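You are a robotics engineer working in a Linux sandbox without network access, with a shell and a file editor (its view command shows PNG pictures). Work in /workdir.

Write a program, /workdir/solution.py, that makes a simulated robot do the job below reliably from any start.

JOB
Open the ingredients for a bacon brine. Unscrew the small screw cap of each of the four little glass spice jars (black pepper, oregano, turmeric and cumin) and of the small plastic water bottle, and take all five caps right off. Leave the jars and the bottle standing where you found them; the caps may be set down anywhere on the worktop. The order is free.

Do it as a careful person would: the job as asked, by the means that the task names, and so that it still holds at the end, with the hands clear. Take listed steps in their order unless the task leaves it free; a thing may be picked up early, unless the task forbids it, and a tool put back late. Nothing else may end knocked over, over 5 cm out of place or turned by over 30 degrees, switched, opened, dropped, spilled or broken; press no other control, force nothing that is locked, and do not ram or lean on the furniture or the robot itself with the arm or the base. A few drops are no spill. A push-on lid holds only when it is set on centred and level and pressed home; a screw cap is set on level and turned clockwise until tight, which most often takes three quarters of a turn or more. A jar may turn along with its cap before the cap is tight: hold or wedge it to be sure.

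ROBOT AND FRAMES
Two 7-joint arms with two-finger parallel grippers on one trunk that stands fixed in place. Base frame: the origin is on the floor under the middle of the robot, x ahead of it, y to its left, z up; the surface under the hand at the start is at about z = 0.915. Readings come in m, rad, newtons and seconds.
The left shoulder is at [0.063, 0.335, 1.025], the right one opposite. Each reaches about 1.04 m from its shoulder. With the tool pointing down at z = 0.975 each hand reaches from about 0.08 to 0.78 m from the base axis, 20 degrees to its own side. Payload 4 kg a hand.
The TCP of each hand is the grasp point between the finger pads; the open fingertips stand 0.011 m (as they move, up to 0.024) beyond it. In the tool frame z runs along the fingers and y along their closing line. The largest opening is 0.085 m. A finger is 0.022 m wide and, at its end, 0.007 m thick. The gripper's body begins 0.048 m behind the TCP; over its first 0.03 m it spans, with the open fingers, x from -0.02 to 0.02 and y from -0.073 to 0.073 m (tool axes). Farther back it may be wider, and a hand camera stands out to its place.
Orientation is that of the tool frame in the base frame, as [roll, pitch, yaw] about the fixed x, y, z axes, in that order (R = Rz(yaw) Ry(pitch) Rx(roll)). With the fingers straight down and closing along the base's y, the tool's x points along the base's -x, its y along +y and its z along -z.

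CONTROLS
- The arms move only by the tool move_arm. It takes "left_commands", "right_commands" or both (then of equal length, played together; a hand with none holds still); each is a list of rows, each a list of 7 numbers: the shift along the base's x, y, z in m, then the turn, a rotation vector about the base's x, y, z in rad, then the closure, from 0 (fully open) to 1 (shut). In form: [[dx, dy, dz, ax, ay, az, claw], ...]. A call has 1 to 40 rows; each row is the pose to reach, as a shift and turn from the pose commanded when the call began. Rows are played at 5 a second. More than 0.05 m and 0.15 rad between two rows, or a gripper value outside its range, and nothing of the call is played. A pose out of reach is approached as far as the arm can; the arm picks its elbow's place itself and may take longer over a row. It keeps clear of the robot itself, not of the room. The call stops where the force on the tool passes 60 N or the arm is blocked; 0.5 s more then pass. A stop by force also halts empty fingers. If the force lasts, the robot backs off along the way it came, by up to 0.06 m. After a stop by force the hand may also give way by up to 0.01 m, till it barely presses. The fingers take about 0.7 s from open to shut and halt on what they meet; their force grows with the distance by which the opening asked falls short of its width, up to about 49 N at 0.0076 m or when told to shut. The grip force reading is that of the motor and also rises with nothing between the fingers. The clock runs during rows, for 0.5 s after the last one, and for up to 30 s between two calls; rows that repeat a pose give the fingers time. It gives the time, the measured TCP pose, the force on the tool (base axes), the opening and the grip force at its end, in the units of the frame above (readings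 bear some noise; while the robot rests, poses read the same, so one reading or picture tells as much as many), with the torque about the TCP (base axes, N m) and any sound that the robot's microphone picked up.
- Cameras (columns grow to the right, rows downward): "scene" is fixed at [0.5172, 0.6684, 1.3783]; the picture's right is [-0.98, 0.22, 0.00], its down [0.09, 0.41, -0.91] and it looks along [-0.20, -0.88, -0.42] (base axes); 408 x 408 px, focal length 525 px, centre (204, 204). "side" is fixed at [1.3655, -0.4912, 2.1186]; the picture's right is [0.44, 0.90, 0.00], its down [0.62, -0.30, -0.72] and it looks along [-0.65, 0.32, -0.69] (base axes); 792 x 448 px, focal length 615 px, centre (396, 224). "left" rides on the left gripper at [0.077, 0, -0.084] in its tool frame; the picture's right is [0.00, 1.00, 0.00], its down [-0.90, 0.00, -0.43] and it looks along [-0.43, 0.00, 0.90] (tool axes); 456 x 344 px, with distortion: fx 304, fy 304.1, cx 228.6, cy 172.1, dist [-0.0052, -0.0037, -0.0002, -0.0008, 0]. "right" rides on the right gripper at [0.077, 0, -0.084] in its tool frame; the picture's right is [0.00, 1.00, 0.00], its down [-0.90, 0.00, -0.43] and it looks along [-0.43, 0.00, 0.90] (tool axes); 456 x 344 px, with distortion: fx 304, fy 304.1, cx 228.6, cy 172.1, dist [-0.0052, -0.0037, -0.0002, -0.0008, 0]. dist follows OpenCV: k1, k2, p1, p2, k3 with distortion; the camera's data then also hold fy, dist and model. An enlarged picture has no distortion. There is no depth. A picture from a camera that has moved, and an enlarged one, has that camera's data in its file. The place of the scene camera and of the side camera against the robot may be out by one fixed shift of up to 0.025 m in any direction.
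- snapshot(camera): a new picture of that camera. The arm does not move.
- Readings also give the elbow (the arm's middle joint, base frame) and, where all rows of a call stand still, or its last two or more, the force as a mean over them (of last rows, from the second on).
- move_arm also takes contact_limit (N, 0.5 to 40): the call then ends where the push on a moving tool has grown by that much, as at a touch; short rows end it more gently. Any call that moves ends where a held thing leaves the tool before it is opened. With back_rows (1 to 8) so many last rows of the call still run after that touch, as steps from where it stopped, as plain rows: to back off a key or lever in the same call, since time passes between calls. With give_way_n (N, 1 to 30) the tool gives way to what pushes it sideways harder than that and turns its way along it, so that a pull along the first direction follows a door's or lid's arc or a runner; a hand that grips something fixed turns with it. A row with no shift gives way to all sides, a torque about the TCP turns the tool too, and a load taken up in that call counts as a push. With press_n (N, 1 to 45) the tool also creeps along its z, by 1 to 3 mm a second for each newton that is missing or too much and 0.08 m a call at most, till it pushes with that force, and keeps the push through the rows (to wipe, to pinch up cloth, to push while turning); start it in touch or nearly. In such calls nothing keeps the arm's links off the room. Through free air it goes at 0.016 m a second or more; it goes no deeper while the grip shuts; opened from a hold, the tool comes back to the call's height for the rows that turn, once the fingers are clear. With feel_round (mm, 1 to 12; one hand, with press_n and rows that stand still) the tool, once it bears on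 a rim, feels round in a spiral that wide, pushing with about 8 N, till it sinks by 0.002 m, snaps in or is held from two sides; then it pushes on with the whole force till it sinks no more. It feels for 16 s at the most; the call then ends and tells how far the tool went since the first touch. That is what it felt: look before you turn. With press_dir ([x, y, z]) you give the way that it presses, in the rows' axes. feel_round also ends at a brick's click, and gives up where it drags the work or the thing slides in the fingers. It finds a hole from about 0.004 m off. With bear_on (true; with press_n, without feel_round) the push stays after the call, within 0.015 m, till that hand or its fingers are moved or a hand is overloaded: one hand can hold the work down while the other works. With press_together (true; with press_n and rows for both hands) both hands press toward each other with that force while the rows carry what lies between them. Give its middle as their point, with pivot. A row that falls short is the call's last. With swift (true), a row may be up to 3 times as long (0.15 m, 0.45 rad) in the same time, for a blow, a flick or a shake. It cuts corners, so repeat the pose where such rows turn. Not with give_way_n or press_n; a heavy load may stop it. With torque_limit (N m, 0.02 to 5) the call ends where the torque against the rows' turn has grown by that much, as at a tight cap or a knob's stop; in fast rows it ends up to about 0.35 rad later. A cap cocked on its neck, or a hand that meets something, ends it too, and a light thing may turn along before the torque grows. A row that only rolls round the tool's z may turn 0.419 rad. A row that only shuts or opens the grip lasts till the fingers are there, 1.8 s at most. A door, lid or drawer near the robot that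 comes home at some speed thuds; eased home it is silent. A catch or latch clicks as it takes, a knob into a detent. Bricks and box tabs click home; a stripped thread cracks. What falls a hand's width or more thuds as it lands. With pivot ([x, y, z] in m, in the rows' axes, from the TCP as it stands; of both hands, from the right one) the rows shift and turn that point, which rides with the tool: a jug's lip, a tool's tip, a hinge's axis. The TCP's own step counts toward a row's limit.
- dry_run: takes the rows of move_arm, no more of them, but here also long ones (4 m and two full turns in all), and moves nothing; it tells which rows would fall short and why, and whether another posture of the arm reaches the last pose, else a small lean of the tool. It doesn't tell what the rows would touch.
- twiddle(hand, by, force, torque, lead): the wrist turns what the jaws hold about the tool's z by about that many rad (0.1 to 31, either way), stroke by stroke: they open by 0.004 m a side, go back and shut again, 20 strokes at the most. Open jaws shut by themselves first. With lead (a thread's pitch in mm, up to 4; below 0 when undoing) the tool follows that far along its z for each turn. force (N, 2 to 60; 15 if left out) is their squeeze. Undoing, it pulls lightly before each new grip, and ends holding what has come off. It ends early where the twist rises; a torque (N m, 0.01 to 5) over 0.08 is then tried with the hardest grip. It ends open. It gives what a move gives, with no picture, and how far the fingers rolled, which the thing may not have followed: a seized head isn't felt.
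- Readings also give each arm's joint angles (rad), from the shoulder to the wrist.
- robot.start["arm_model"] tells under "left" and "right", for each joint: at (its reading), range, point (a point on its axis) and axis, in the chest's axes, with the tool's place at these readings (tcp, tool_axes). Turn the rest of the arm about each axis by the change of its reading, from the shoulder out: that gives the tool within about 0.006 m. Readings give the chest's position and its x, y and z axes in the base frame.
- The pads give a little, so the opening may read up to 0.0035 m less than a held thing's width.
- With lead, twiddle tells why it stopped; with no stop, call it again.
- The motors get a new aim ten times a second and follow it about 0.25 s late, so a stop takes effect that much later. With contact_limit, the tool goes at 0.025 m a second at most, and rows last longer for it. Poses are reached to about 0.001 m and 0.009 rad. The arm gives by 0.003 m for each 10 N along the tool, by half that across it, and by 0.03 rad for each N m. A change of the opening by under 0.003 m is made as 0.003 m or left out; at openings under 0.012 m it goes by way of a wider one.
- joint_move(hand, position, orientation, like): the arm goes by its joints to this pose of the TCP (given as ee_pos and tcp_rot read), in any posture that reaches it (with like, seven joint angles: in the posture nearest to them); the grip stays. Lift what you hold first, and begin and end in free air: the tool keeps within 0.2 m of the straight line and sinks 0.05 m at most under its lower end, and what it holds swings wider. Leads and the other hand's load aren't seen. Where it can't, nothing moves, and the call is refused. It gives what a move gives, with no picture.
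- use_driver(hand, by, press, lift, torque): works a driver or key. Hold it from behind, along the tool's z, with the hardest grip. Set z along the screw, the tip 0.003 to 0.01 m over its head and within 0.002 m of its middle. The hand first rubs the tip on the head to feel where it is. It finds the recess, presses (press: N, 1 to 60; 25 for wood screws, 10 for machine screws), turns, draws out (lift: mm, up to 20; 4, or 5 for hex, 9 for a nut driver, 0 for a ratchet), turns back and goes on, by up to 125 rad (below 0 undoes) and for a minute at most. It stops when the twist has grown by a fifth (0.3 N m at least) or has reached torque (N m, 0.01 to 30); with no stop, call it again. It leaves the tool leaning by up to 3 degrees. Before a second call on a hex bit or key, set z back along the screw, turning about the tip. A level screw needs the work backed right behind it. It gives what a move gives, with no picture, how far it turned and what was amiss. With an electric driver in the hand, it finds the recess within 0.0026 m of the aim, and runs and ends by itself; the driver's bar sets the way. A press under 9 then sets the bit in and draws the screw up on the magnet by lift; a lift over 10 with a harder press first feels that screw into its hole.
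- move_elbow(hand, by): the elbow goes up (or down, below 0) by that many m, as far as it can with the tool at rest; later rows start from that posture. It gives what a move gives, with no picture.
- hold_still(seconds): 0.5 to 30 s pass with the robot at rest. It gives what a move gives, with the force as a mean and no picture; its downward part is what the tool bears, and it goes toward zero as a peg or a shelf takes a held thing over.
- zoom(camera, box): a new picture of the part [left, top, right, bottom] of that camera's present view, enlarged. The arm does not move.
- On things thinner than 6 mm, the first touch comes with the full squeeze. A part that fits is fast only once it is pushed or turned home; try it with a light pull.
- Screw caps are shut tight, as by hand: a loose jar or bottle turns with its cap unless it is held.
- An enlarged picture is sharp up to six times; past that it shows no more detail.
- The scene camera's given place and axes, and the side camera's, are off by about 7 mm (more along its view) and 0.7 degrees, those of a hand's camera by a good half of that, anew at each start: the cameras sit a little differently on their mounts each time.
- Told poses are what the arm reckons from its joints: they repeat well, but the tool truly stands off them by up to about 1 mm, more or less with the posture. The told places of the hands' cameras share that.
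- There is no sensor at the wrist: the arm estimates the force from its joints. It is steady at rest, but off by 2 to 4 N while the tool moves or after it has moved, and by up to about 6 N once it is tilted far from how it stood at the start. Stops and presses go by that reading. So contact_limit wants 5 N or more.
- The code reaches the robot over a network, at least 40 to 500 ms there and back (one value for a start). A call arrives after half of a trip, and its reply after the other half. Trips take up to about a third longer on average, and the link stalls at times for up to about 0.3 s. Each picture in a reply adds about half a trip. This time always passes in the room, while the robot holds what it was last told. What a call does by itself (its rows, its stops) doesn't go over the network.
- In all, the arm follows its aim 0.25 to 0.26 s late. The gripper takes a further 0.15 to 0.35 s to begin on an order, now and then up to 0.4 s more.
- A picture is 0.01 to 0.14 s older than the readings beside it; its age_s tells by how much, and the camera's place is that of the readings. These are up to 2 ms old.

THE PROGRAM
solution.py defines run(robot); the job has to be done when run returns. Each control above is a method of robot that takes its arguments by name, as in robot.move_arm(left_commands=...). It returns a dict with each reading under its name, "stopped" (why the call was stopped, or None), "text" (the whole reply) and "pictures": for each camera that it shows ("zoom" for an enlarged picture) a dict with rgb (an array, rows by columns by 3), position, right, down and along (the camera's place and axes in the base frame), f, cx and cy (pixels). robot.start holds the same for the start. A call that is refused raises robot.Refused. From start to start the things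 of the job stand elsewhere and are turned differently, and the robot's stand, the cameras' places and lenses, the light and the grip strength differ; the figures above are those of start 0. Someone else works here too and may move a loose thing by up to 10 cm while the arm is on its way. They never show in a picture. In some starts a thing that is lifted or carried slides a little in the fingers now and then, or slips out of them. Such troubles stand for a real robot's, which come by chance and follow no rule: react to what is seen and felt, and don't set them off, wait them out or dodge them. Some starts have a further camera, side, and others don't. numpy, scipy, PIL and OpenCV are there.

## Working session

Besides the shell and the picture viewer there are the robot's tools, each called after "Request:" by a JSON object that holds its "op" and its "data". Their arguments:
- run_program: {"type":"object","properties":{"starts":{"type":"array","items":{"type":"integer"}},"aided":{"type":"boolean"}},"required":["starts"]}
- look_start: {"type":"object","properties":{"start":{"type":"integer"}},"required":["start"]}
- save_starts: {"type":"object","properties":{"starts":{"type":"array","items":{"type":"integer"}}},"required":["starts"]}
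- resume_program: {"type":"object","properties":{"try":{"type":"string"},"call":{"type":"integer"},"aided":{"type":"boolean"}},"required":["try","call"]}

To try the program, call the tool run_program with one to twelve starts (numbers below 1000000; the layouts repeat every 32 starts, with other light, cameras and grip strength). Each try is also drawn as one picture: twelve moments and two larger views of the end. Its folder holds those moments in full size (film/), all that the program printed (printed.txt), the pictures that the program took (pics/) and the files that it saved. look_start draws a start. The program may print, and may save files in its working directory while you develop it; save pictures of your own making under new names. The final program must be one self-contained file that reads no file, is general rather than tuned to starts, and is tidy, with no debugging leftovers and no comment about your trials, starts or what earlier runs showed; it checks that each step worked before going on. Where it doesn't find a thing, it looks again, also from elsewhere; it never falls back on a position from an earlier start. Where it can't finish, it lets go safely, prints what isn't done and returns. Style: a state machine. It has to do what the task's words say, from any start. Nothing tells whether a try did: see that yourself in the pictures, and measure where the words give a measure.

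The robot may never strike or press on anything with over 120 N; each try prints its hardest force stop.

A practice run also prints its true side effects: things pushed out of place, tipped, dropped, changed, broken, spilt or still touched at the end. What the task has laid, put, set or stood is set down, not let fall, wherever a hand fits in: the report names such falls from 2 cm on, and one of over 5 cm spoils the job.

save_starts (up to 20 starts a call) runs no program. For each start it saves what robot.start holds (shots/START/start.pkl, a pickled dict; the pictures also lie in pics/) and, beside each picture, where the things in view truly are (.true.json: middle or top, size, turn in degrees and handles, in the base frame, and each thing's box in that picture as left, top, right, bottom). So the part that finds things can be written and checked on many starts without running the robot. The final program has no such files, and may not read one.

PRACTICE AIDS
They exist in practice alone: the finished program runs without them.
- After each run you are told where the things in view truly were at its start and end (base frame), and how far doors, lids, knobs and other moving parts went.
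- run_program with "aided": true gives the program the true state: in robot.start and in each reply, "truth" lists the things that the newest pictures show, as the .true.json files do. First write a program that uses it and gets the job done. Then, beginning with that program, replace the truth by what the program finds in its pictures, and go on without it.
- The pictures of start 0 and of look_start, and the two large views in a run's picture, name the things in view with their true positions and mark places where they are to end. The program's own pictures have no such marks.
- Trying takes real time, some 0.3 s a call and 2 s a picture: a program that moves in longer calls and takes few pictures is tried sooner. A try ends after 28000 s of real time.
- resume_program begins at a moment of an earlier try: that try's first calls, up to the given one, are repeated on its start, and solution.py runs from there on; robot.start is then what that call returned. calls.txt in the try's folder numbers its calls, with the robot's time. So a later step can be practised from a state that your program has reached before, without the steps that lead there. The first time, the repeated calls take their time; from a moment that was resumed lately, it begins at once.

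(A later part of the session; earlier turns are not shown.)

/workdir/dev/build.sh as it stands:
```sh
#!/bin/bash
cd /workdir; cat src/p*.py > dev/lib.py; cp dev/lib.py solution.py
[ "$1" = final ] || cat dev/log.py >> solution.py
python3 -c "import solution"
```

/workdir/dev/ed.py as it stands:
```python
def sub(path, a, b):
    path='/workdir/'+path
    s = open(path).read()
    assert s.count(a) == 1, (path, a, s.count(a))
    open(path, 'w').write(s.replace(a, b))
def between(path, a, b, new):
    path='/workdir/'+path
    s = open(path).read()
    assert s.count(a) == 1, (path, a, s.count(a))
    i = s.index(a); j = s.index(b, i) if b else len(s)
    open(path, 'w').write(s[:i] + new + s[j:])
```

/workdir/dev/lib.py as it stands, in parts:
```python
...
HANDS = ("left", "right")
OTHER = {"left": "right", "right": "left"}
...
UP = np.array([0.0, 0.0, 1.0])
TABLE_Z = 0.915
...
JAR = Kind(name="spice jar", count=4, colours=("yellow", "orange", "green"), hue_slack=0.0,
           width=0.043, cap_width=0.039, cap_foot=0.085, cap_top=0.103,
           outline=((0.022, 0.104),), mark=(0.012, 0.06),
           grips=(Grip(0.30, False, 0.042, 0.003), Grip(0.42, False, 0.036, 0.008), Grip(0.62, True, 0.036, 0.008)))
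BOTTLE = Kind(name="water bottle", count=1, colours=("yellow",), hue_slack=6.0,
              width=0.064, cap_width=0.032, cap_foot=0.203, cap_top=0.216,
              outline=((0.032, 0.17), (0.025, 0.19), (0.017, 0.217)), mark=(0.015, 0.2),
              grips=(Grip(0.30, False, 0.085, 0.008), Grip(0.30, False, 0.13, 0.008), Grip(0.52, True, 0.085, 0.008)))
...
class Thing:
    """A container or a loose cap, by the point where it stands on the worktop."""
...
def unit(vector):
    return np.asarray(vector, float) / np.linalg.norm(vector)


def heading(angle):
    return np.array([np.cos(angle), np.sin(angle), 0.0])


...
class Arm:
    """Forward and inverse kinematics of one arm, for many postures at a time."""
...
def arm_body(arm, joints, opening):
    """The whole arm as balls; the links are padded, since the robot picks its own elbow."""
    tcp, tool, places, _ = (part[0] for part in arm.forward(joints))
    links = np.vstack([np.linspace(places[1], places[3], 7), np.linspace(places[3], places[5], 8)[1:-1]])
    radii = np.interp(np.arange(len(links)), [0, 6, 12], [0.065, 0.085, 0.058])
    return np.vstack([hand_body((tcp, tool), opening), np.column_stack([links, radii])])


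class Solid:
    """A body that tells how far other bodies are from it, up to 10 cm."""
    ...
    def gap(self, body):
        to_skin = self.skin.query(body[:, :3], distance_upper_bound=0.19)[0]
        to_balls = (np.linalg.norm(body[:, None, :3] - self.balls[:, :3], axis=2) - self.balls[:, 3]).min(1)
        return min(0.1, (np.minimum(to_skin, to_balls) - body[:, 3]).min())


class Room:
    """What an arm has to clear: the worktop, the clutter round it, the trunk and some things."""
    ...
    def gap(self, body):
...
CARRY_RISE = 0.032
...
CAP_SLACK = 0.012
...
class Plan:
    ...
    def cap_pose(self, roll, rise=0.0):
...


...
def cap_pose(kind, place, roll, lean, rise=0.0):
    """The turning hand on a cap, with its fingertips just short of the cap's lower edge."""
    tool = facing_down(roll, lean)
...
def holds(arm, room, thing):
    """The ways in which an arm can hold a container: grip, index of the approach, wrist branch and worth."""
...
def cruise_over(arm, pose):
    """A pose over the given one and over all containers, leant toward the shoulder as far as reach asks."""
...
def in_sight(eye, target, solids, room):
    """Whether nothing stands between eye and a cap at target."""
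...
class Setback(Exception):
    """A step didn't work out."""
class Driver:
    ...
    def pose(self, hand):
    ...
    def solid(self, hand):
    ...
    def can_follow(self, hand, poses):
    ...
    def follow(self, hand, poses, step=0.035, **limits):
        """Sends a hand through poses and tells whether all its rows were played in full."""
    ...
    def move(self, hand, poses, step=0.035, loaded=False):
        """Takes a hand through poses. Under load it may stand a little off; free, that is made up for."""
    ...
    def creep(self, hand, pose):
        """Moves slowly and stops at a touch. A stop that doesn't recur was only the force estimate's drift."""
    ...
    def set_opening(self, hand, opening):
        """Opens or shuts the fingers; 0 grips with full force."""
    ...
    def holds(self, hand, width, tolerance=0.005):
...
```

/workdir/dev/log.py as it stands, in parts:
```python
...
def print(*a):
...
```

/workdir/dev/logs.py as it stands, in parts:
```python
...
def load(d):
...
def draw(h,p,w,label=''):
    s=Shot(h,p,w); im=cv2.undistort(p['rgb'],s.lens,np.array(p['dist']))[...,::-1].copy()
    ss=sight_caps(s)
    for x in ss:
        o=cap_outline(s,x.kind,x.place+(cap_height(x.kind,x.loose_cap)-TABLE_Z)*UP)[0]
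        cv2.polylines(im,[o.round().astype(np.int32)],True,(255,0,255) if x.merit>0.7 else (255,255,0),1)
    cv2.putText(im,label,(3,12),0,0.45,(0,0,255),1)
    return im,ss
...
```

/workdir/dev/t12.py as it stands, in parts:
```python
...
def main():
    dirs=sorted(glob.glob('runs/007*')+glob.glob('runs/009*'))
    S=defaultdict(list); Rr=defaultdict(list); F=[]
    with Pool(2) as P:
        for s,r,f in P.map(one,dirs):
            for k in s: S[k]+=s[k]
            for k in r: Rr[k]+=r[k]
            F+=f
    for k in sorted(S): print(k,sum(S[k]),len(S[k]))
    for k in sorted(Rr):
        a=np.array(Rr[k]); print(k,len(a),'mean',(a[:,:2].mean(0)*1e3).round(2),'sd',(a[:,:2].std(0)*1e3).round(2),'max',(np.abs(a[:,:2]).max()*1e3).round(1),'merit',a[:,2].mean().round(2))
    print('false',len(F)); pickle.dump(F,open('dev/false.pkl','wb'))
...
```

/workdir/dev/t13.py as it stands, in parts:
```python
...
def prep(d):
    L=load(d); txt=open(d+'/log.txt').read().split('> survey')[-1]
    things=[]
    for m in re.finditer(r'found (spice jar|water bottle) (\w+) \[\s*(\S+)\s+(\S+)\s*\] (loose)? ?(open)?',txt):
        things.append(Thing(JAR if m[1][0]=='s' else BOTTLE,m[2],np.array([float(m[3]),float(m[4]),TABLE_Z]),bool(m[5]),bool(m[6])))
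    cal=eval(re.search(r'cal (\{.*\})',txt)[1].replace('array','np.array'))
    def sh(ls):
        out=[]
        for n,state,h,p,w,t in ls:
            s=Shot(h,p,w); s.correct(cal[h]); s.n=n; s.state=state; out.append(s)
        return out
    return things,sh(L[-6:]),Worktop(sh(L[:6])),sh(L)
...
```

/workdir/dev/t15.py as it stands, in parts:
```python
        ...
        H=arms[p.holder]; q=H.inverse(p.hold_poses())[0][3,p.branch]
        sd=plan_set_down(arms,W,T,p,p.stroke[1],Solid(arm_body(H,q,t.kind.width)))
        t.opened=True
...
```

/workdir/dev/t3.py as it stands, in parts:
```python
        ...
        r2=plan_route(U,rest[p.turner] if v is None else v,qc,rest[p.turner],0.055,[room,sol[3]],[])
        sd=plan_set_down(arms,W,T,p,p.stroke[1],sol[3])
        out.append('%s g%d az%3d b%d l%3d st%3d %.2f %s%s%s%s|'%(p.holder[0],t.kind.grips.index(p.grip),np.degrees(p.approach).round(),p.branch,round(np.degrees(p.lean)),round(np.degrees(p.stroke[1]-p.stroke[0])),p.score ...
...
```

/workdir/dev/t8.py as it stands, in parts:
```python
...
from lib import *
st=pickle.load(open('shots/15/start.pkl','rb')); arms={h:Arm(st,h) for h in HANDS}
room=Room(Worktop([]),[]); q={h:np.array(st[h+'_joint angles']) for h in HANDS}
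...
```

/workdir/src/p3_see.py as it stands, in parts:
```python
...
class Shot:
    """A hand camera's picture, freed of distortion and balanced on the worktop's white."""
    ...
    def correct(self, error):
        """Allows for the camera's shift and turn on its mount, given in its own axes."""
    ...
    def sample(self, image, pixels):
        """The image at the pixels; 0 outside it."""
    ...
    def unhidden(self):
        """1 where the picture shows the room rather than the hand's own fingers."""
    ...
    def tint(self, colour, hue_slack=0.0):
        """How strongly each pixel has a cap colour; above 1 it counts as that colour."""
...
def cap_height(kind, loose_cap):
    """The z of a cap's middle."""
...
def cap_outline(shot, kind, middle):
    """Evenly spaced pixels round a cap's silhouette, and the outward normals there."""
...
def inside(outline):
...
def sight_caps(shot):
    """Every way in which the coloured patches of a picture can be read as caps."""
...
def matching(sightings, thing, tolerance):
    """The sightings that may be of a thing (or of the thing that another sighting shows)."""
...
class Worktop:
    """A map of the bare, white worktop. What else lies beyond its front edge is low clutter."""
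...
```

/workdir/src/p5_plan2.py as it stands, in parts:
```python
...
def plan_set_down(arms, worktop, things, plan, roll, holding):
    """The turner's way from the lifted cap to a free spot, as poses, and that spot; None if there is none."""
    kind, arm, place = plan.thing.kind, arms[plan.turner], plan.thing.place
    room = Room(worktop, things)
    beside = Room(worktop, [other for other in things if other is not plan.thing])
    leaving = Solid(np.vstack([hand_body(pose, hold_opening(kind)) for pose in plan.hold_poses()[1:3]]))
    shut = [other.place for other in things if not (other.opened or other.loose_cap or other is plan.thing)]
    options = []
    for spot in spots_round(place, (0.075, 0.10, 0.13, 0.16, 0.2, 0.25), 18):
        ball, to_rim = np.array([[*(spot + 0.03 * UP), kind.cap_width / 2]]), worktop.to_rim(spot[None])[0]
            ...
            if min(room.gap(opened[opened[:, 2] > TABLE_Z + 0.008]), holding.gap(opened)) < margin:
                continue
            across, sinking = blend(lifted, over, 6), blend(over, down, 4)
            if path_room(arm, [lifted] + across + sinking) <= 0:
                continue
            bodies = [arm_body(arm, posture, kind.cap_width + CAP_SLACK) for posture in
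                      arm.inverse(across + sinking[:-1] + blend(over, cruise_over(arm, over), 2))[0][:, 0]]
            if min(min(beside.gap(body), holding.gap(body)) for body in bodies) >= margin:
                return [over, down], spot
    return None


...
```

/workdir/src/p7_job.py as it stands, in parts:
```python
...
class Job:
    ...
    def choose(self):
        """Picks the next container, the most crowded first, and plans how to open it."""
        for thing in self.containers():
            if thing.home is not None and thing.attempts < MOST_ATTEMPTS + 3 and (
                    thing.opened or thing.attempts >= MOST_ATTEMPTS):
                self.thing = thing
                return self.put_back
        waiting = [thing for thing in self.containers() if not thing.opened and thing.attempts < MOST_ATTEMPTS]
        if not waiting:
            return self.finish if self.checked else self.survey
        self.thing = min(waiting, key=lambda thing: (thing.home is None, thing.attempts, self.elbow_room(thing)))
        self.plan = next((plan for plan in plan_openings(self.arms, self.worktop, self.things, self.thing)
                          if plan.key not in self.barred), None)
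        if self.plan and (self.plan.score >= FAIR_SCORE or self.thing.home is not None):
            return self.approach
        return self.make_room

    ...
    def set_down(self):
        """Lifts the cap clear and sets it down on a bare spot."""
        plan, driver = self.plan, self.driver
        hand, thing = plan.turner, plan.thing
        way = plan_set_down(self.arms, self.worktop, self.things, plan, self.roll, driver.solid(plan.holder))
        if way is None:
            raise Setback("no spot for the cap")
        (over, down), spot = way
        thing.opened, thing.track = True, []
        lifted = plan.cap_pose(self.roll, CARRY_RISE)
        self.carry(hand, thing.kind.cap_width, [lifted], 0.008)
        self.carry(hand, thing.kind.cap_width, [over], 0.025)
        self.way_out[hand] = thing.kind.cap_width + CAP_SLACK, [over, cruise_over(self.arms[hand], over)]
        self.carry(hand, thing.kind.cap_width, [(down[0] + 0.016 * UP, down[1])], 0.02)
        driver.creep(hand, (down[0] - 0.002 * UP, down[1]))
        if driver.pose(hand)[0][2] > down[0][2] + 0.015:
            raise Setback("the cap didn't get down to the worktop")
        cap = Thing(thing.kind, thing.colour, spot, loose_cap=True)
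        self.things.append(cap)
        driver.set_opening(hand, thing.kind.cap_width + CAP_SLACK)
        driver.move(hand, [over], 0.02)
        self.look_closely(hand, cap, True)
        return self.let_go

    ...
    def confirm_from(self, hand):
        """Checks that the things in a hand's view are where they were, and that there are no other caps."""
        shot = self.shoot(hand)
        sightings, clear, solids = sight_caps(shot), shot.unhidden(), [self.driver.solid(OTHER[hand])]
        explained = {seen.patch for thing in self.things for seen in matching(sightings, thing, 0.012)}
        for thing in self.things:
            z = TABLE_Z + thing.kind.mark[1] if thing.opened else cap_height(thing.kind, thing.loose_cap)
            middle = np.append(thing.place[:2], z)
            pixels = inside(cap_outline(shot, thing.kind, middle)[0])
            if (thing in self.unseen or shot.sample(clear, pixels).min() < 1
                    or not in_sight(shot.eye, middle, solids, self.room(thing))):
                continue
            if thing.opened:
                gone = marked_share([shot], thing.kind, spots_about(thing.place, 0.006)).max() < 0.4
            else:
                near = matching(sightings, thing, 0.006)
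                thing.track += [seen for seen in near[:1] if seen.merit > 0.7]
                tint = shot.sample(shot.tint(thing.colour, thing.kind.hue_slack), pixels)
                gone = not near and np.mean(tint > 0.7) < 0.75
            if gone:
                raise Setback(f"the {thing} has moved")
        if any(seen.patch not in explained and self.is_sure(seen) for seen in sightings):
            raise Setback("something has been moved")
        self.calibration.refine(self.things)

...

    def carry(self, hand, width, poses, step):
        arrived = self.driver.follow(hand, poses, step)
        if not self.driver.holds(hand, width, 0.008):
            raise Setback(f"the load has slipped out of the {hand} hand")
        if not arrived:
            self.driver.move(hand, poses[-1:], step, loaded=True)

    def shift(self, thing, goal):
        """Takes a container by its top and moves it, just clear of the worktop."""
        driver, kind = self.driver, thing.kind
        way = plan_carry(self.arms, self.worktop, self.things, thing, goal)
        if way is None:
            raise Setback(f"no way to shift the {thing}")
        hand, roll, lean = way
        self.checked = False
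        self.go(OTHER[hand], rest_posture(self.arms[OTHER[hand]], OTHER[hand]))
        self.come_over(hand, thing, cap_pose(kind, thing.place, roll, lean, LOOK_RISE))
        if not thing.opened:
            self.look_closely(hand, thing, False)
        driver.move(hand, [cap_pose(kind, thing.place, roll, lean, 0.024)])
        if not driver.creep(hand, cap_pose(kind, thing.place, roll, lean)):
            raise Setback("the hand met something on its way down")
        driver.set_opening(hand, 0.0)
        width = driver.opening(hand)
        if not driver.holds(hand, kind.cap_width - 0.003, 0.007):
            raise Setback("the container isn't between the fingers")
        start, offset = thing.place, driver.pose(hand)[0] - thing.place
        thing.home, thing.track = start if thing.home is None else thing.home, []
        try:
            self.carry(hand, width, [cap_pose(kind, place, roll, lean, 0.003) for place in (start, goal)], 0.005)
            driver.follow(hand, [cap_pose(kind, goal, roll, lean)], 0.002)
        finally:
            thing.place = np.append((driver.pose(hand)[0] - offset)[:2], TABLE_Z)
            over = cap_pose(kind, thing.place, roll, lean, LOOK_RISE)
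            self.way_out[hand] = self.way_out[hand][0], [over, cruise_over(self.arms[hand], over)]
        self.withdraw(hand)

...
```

View /workdir/dev/m.png

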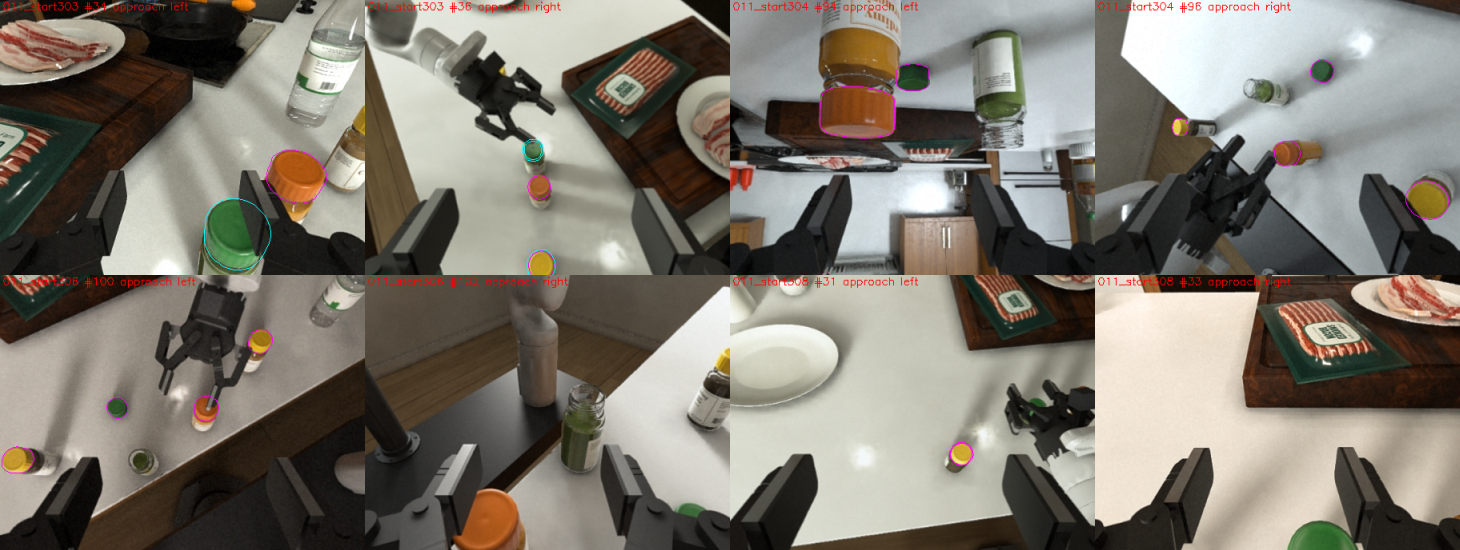

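```bash
cd /workdir; cat > dev/t17.py <<'E'
# confirm statistics: visible share and tint share of the true caps, and of displaced beliefs
import sys,glob,re; sys.path.insert(0,'dev')
from logs import *
from multiprocessing import Pool
st=pickle.load(open('shots/15/start.pkl','rb')); arms={h:Arm(st,h) for h in HANDS}
def one(d):
    rng=np.random.default_rng(1); txt=open(d+'/log.txt').read(); out=[]; fake=[]
    Q=[(int(m[1]),m[2],float(m[3]),eval(m[4])) for m in re.finditer(r'#(\d+) \d+s \w+ ([lr]) n\d+ .* w (\S+) \S+ q (\[.*?\])',txt)]
    cals=[eval(m.replace('array','np.array')) for m in re.findall(r'cal (\{.*\})',txt)]
    first=[(JAR if m[1][0]=='s' else BOTTLE,m[2],np.array([float(m[3]),float(m[4]),TABLE_Z])) for m in re.finditer(r'found (spice jar|water bottle) (\w+) \[\s*(\S+)\s+(\S+)\s*\]',txt)][:5]
    for n,state,h,p,w,truth in load(d):
        if state!='approach': continue
        s=Shot(h,p,w); s.correct(cals[0][h]); clear=s.unhidden(); ss=sight_caps(s)
        o=[q for q in Q if q[0]<n and q[1]!=h[0]][-1]; sol=[Solid(arm_body(arms[OTHER[h]],np.array(o[3]),min(o[2],0.085)))]
        T=[Thing(k,c,pl) for k,c,pl in first]
        for t in T:
            if not any(x['name']=='lid' and x['centre'][2]>1 and np.linalg.norm(np.array(x['centre'][:2])-t.place[:2])<0.008 for x in truth): continue
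            room=Room(Worktop([]),[]); room.worktop.clutter_distance[:]=1; room=Room(room.worktop,[x for x in T if x is not t])
            for k,dd in enumerate((0,0.015,0.025,0.04)):
                pl=t.place+dd*heading(rng.uniform(0,7)); mid=np.append(pl[:2],cap_height(t.kind,False)); px=inside(cap_outline(s,t.kind,mid)[0])
                vis=s.sample(clear,px)>0.99
                if vis.mean()<0.2 or not in_sight(s.eye,mid,sol,room): continue
                near=matching(ss,Thing(t.kind,t.colour,pl),0.006)
                out.append((k,vis.mean(),np.mean(s.sample(s.tint(t.colour,t.kind.hue_slack),px[vis])>0.7),bool(near),np.linalg.norm(s.eye-mid),int(d[-3:].strip('rt')),n))
    return out
with Pool(2) as P: A=np.array(sum(P.map(one,glob.glob('runs/009*')+glob.glob('runs/011*')),[]))
B=A[(A[:,0]==0)]; print(len(B)); B=B[B[:,3]==0]; print(len(B)); print(B[np.argsort(B[:,2])][:20].round(2))
for v,th in ((1,0.75),(0.5,0.6),(0.5,0.75),(0.3,0.6),(0.3,0.5)):
    print(v,th,[int(((A[:,0]==k)&(A[:,1]>=v)&(A[:,2]<th)&(A[:,3]==0)).sum()) for k in range(4)],'close',[int(((A[:,0]==k)&(A[:,4]<0.25)&(A[:,1]>=v)&(A[:,2]<th)&(A[:,3]==0)).sum()) for k in range(4)],[int(((A[:,0]==k)&(A[:,4]<0.25)).sum()) for k in range(4)])
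E
python3 dev/t17.py
```

```text
957
62
[[  0.     1.     0.     0.     0.56 121.    32.  ]
 [  0.     0.85   0.75   0.     0.49 120.    30.  ]
 [  0.     0.79   0.89   0.     0.14 303.    82.  ]
 [  0.     1.     0.92   0.     0.16 307.    40.  ]
 [  0.     0.72   0.94   0.     0.1  111.   261.  ]
 [  0.     1.     0.97   0.     0.16 104.   154.  ]
 [  0.     1.     1.     0.     0.58 117.   185.  ]
 [  0.     1.     1.     0.     0.42 117.   238.  ]
 [  0.     0.26   1.     0.     0.09 104.   100.  ]
 [  0.     1.     1.     0.     0.49 104.   157.  ]
 [  0.     0.57   1.     0.     0.23 106.    56.  ]
 [  0.     1.     1.     0.     0.16 104.   230.  ]
 [  0.     0.56   1.     0.     0.26 114.    34.  ]
 [  0.     1.     1.     0.     0.36 114.   159.  ]
 [  0.     1.     1.     0.     0.42 117.   185.  ]
 [  0.     1.     1.     0.     0.58 117.   175.  ]
 [  0.     1.     1.     0.     0.46 118.    34.  ]
 [  0.     0.84   1.     0.     0.33 111.   116.  ]
 [  0.     0.47   1.     0.     0.09 118.   103.  ]
 [  0.     1.     1.     0.     0.46 118.    39.  ]]
1 0.75 [1, 500, 713, 713] close [0, 114, 120, 100] [276, 274, 265, 211]
0.5 0.6 [1, 136, 778, 839] close [0, 52, 195, 174] [276, 274, 265, 211]
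0.5 0.75 [1, 569, 854, 841] close [0, 155, 216, 175] [276, 274, 265, 211]
0.3 0.6 [1, 144, 804, 882] close [0, 53, 210, 197] [276, 274, 265, 211]
0.3 0.5 [1, 29, 709, 872] close [0, 11, 191, 191] [276, 274, 265, 211]
```

```bash
cd /workdir; python3 - <<'E'
import sys; sys.path.insert(0,'dev')
from ed import *
p='src/p7_job.py'
sub(p,'''            if (thing in self.unseen or shot.sample(clear, pixels).min() < 1
                    or not in_sight(shot.eye, middle, solids, self.room(thing))):
                continue
''','''            visible = shot.sample(clear, pixels) > 0.99
            if thing in self.unseen or visible.mean() < 0.3 or not in_sight(shot.eye, middle, solids, self.room(thing)):
                continue
''')
sub(p,'''thing.kind.hue_slack), pixels)
                gone = not near and np.mean(tint > 0.7) < 0.75''','''thing.kind.hue_slack), pixels[visible])
                gone = not near and np.mean(tint > 0.7) < 0.7''')
between(p,'''        way = plan_set_down(self.arms''','''        cap = Thing(thing.kind''','''        width, lifted = thing.kind.cap_width, plan.cap_pose(self.roll, CARRY_RISE)
        ways = plan_set_down(self.arms, self.worktop, self.things, plan, self.roll, driver.solid(plan.holder))
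        way = next((way for way in islice(ways, 8) if driver.can_follow(hand, [lifted, *way[:2]])), None)
        if way is None:
            raise Setback("no spot for the cap")
        over, down, spot = way
        thing.opened, thing.track = True, []
        try:
            self.carry(hand, width, [lifted], 0.008)
            self.carry(hand, width, [over], 0.025)
            self.way_out[hand] = width + CAP_SLACK, [over, cruise_over(self.arms[hand], over)]
            self.carry(hand, width, [(down[0] + 0.016 * UP, down[1])], 0.02)
        finally:
            self.land(hand, width, down[0][2] - 0.002)
        if driver.pose(hand)[0][2] > down[0][2] + 0.015:
            raise Setback("the cap didn't get down to the worktop")
''')
sub(p,'''        driver.set_opening(hand, thing.kind.cap_width + CAP_SLACK)
        driver.move(hand, [over], 0.02)''','''        driver.set_opening(hand, width + CAP_SLACK)
        driver.move(hand, [over], 0.02)''')
between(p,'''    def carry(self, hand, width, poses, step):''','''    def shift(self''','''    def carry(self, hand, width, poses, step):
        """Takes a load through poses. If the grip has eased, the fingers get time to close on it again."""
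        arrived = self.driver.follow(hand, poses, step)
        if not self.driver.holds(hand, width, 0.008):
            self.driver.set_opening(hand, 0.0)
        if not self.driver.holds(hand, width, 0.008):
            raise Setback(f"the load has slipped out of the {hand} hand")
        if not arrived:
            self.driver.move(hand, poses[-1:], step, loaded=True)

    def land(self, hand, width, z):
        """Lowers a hand that has a load to the height z, or until it touches, so that nothing is let fall."""
        if self.driver.holds(hand, width, 0.008):
            point, tool = self.driver.aim[hand]
            self.driver.creep(hand, (np.append(point[:2], z), tool))

''')
p='src/p5_plan2.py'
sub(p,'''"""The turner's way from the lifted cap to a free spot, as poses, and that spot; None if there is none."""''','''"""Yields free spots for the cap, the best first: the turner's poses over and on the spot, and the spot."""''')
sub(p,'''                return [over, down], spot
    return None
''','''                yield over, down, spot
''')
sub('dev/t15.py','sd=plan_set_down(arms,W,T,p,p.stroke[1],Solid(arm_body(H,q,t.kind.width)))','sd=next(plan_set_down(arms,W,T,p,p.stroke[1],Solid(arm_body(H,q,t.kind.width))),None); sd=sd and sd[1:]')
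sub('dev/t3.py','sd=plan_set_down(arms,W,T,p,p.stroke[1],sol[3])','sd=next(plan_set_down(arms,W,T,p,p.stroke[1],sol[3]),None)')
E
dev/build.sh; python3 dev/logs.py 009_start121:30-40 007_start2:389-395; grep -B3 -A3 "#3[03] " runs/009_start121/log.txt | cut -c1-170
```

```text
009_start121 30 left [('water', 'yellow', '', 0.64, [0.669, -0.295])]
009_start121 32 right [('water', 'yellow', '', 0.86, [0.672, -0.301]), ('spice', 'yellow', '', 1.0, [0.624, -0.212])]
009_start121 35 left [('spice', 'orange', '', 0.34, [0.801, -0.505]), ('spice', 'yellow', '', 0.99, [0.621, -0.209])]
009_start121 37 right [('spice', 'orange', '', 0.72, [0.621, 0.02]), ('water', 'yellow', '', 0.86, [0.673, -0.301]), ('spice', 'yellow', '', 1.0, [0.624, -0.212]), ('spice', 'green', '', 0.99, [0.692, 0.107])]
009_start121 40 left [('spice', 'yellow', '', 0.96, [0.62, -0.209])]
007_start2 389 left []
007_start2 392 left [('spice', 'orange', 'loose', 0.28, [0.723, -0.113]), ('spice', 'yellow', '', 0.62, [0.636, 0.36]), ('spice', 'yellow', 'loose', 1.0, [0.673, 0.363])]
007_start2 395 left []
    #25 76s joint l n0 [0.6103, -0.1929, 1.2091] F [2.4, -0.9, -0.3] Mz -0.29 w 0.0632 0.1 q [0.56, 0.46, -0.03, 1.44, 1.59, -0.42, -1.44]  
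    #26 77s move_ r n1 [0.4203, -0.4199, 1.3599] F [1.4, 0.5, -1.7] Mz -0.12 w 0.0853 0.0 q [-0.73, -0.27, 0.02, 1.41, -0.63, 1.4, 0.79]  
    #27 80s joint r n0 [0.5275, -0.2696, 1.2805] F [1.3, 0.7, -1.5] Mz -0.03 w 0.0853 0.0 q [-0.19, -0.03, -0.05, 1.38, -0.45, 1.22, 0.7]  
    #33 85s move_ l n5 [0.6108, -0.1925, 1.058] F [2.3, -1.2, 0.3] Mz -0.16 w 0.0632 0.1 q [0.62, 0.64, 0.05, 1.68, 0.87, -0.61, -0.65]  
    #38 93s move_ l n21 [0.6105, -0.1928, 0.9564] F [3.3, -1.3, -0.3] Mz -0.25 w 0.0632 0.1 q [0.65, 0.83, 0.11, 1.73, 0.67, -0.81, -0.44]  
> hold t=96 call 42
    #43 98s move_ l n3 [0.6213, -0.2126, 0.9566] F [3.1, -1.0, -0.5] Mz -0.3 w 0.0632 0.0 q [0.66, 0.85, 0.1, 1.66, 0.68, -0.76, -0.46]  
```

View /workdir/dev/m.png

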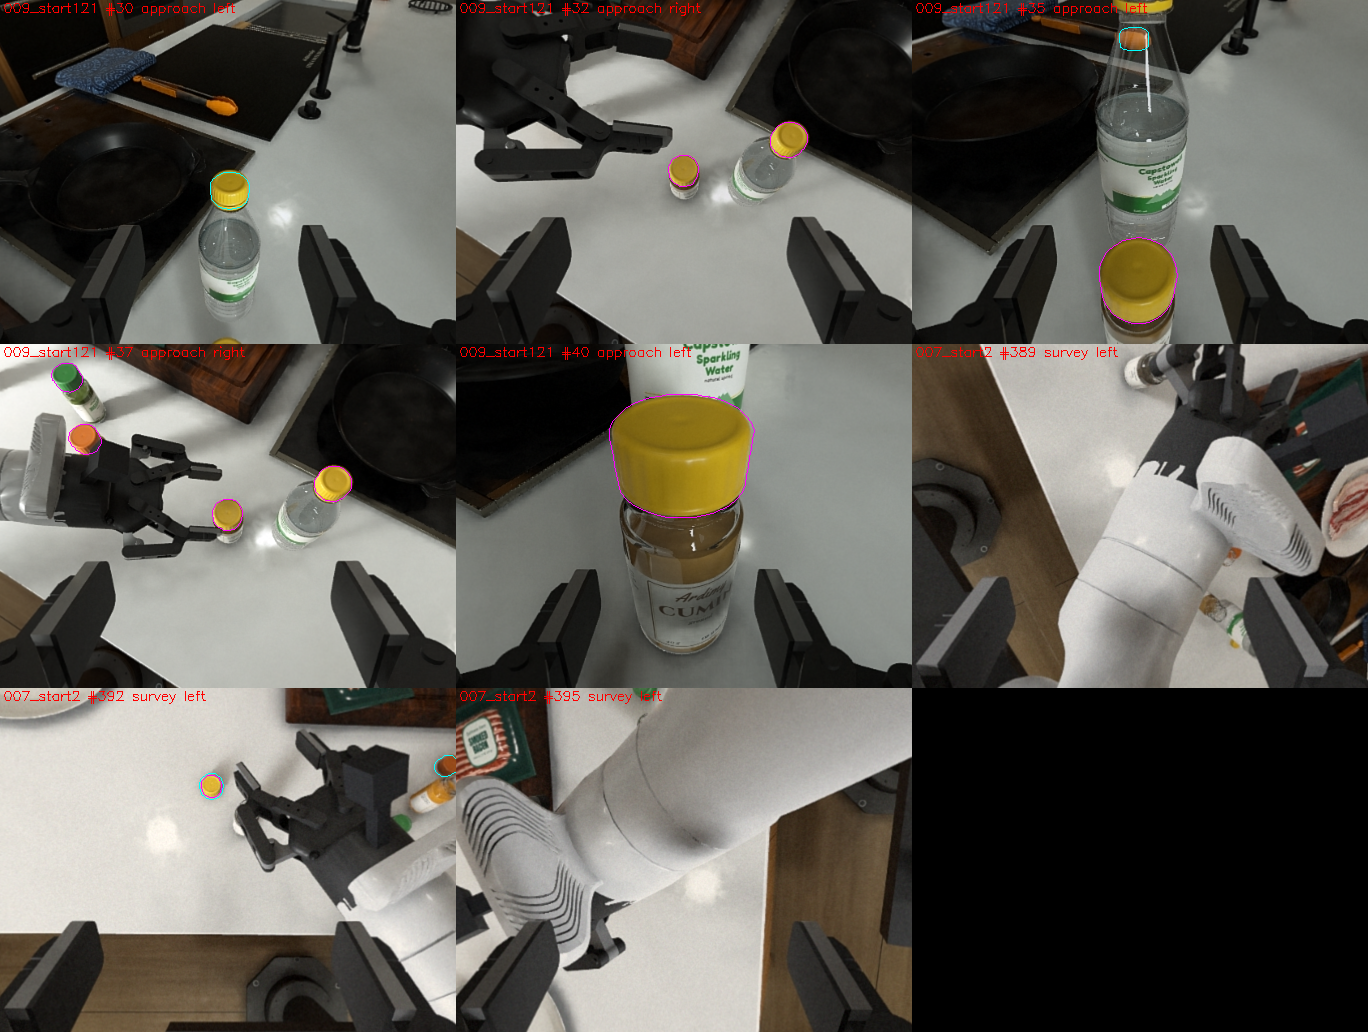

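```bash
cd /workdir; python3 - <<'E'
import sys; sys.path.insert(0,'dev')
from ed import *
p='src/p5_plan2.py'
between(p,'''    way = target - eye
''','''def plan_views''','''    ray = np.linspace(eye, target - 0.03 * unit(target - eye), 32)
    ray = np.column_stack([ray, np.full(len(ray), 0.014)])
    return all(body.gap(ray) > 0 for body in [*solids, room])


''')
E
dev/build.sh; python3 dev/t3.py 12 15 2>&1 | cut -c1-220; python3 -m pyflakes dev/lib.py 2>&1 | head; awk 'length>120{print FILENAME": "FNR}' src/*.py
```

```text
12 r g0 az330 b1 l  0 st 80 3.92 2N1s| r g0 az330 b1 l  0 st 80 3.53 2N1s| NONE                                 l g0 az 10 b0 l  0 st 80 3.90 2N1s| l g0 az330 b0 l  0 st100 4.00 2v1s| 23s
15 NONE                                 r g0 az 10 b1 l  0 st 80 3.92 2N1s| l g1 az290 b1 l-25 st 50 3.02 3v1s| l g0 az  0 b1 l  0 st 80 3.92 2v1s| l g1 az  0 b0 l-13 st 80 3.60 2v1s| 10s
python3.13: No module named pyflakes
```

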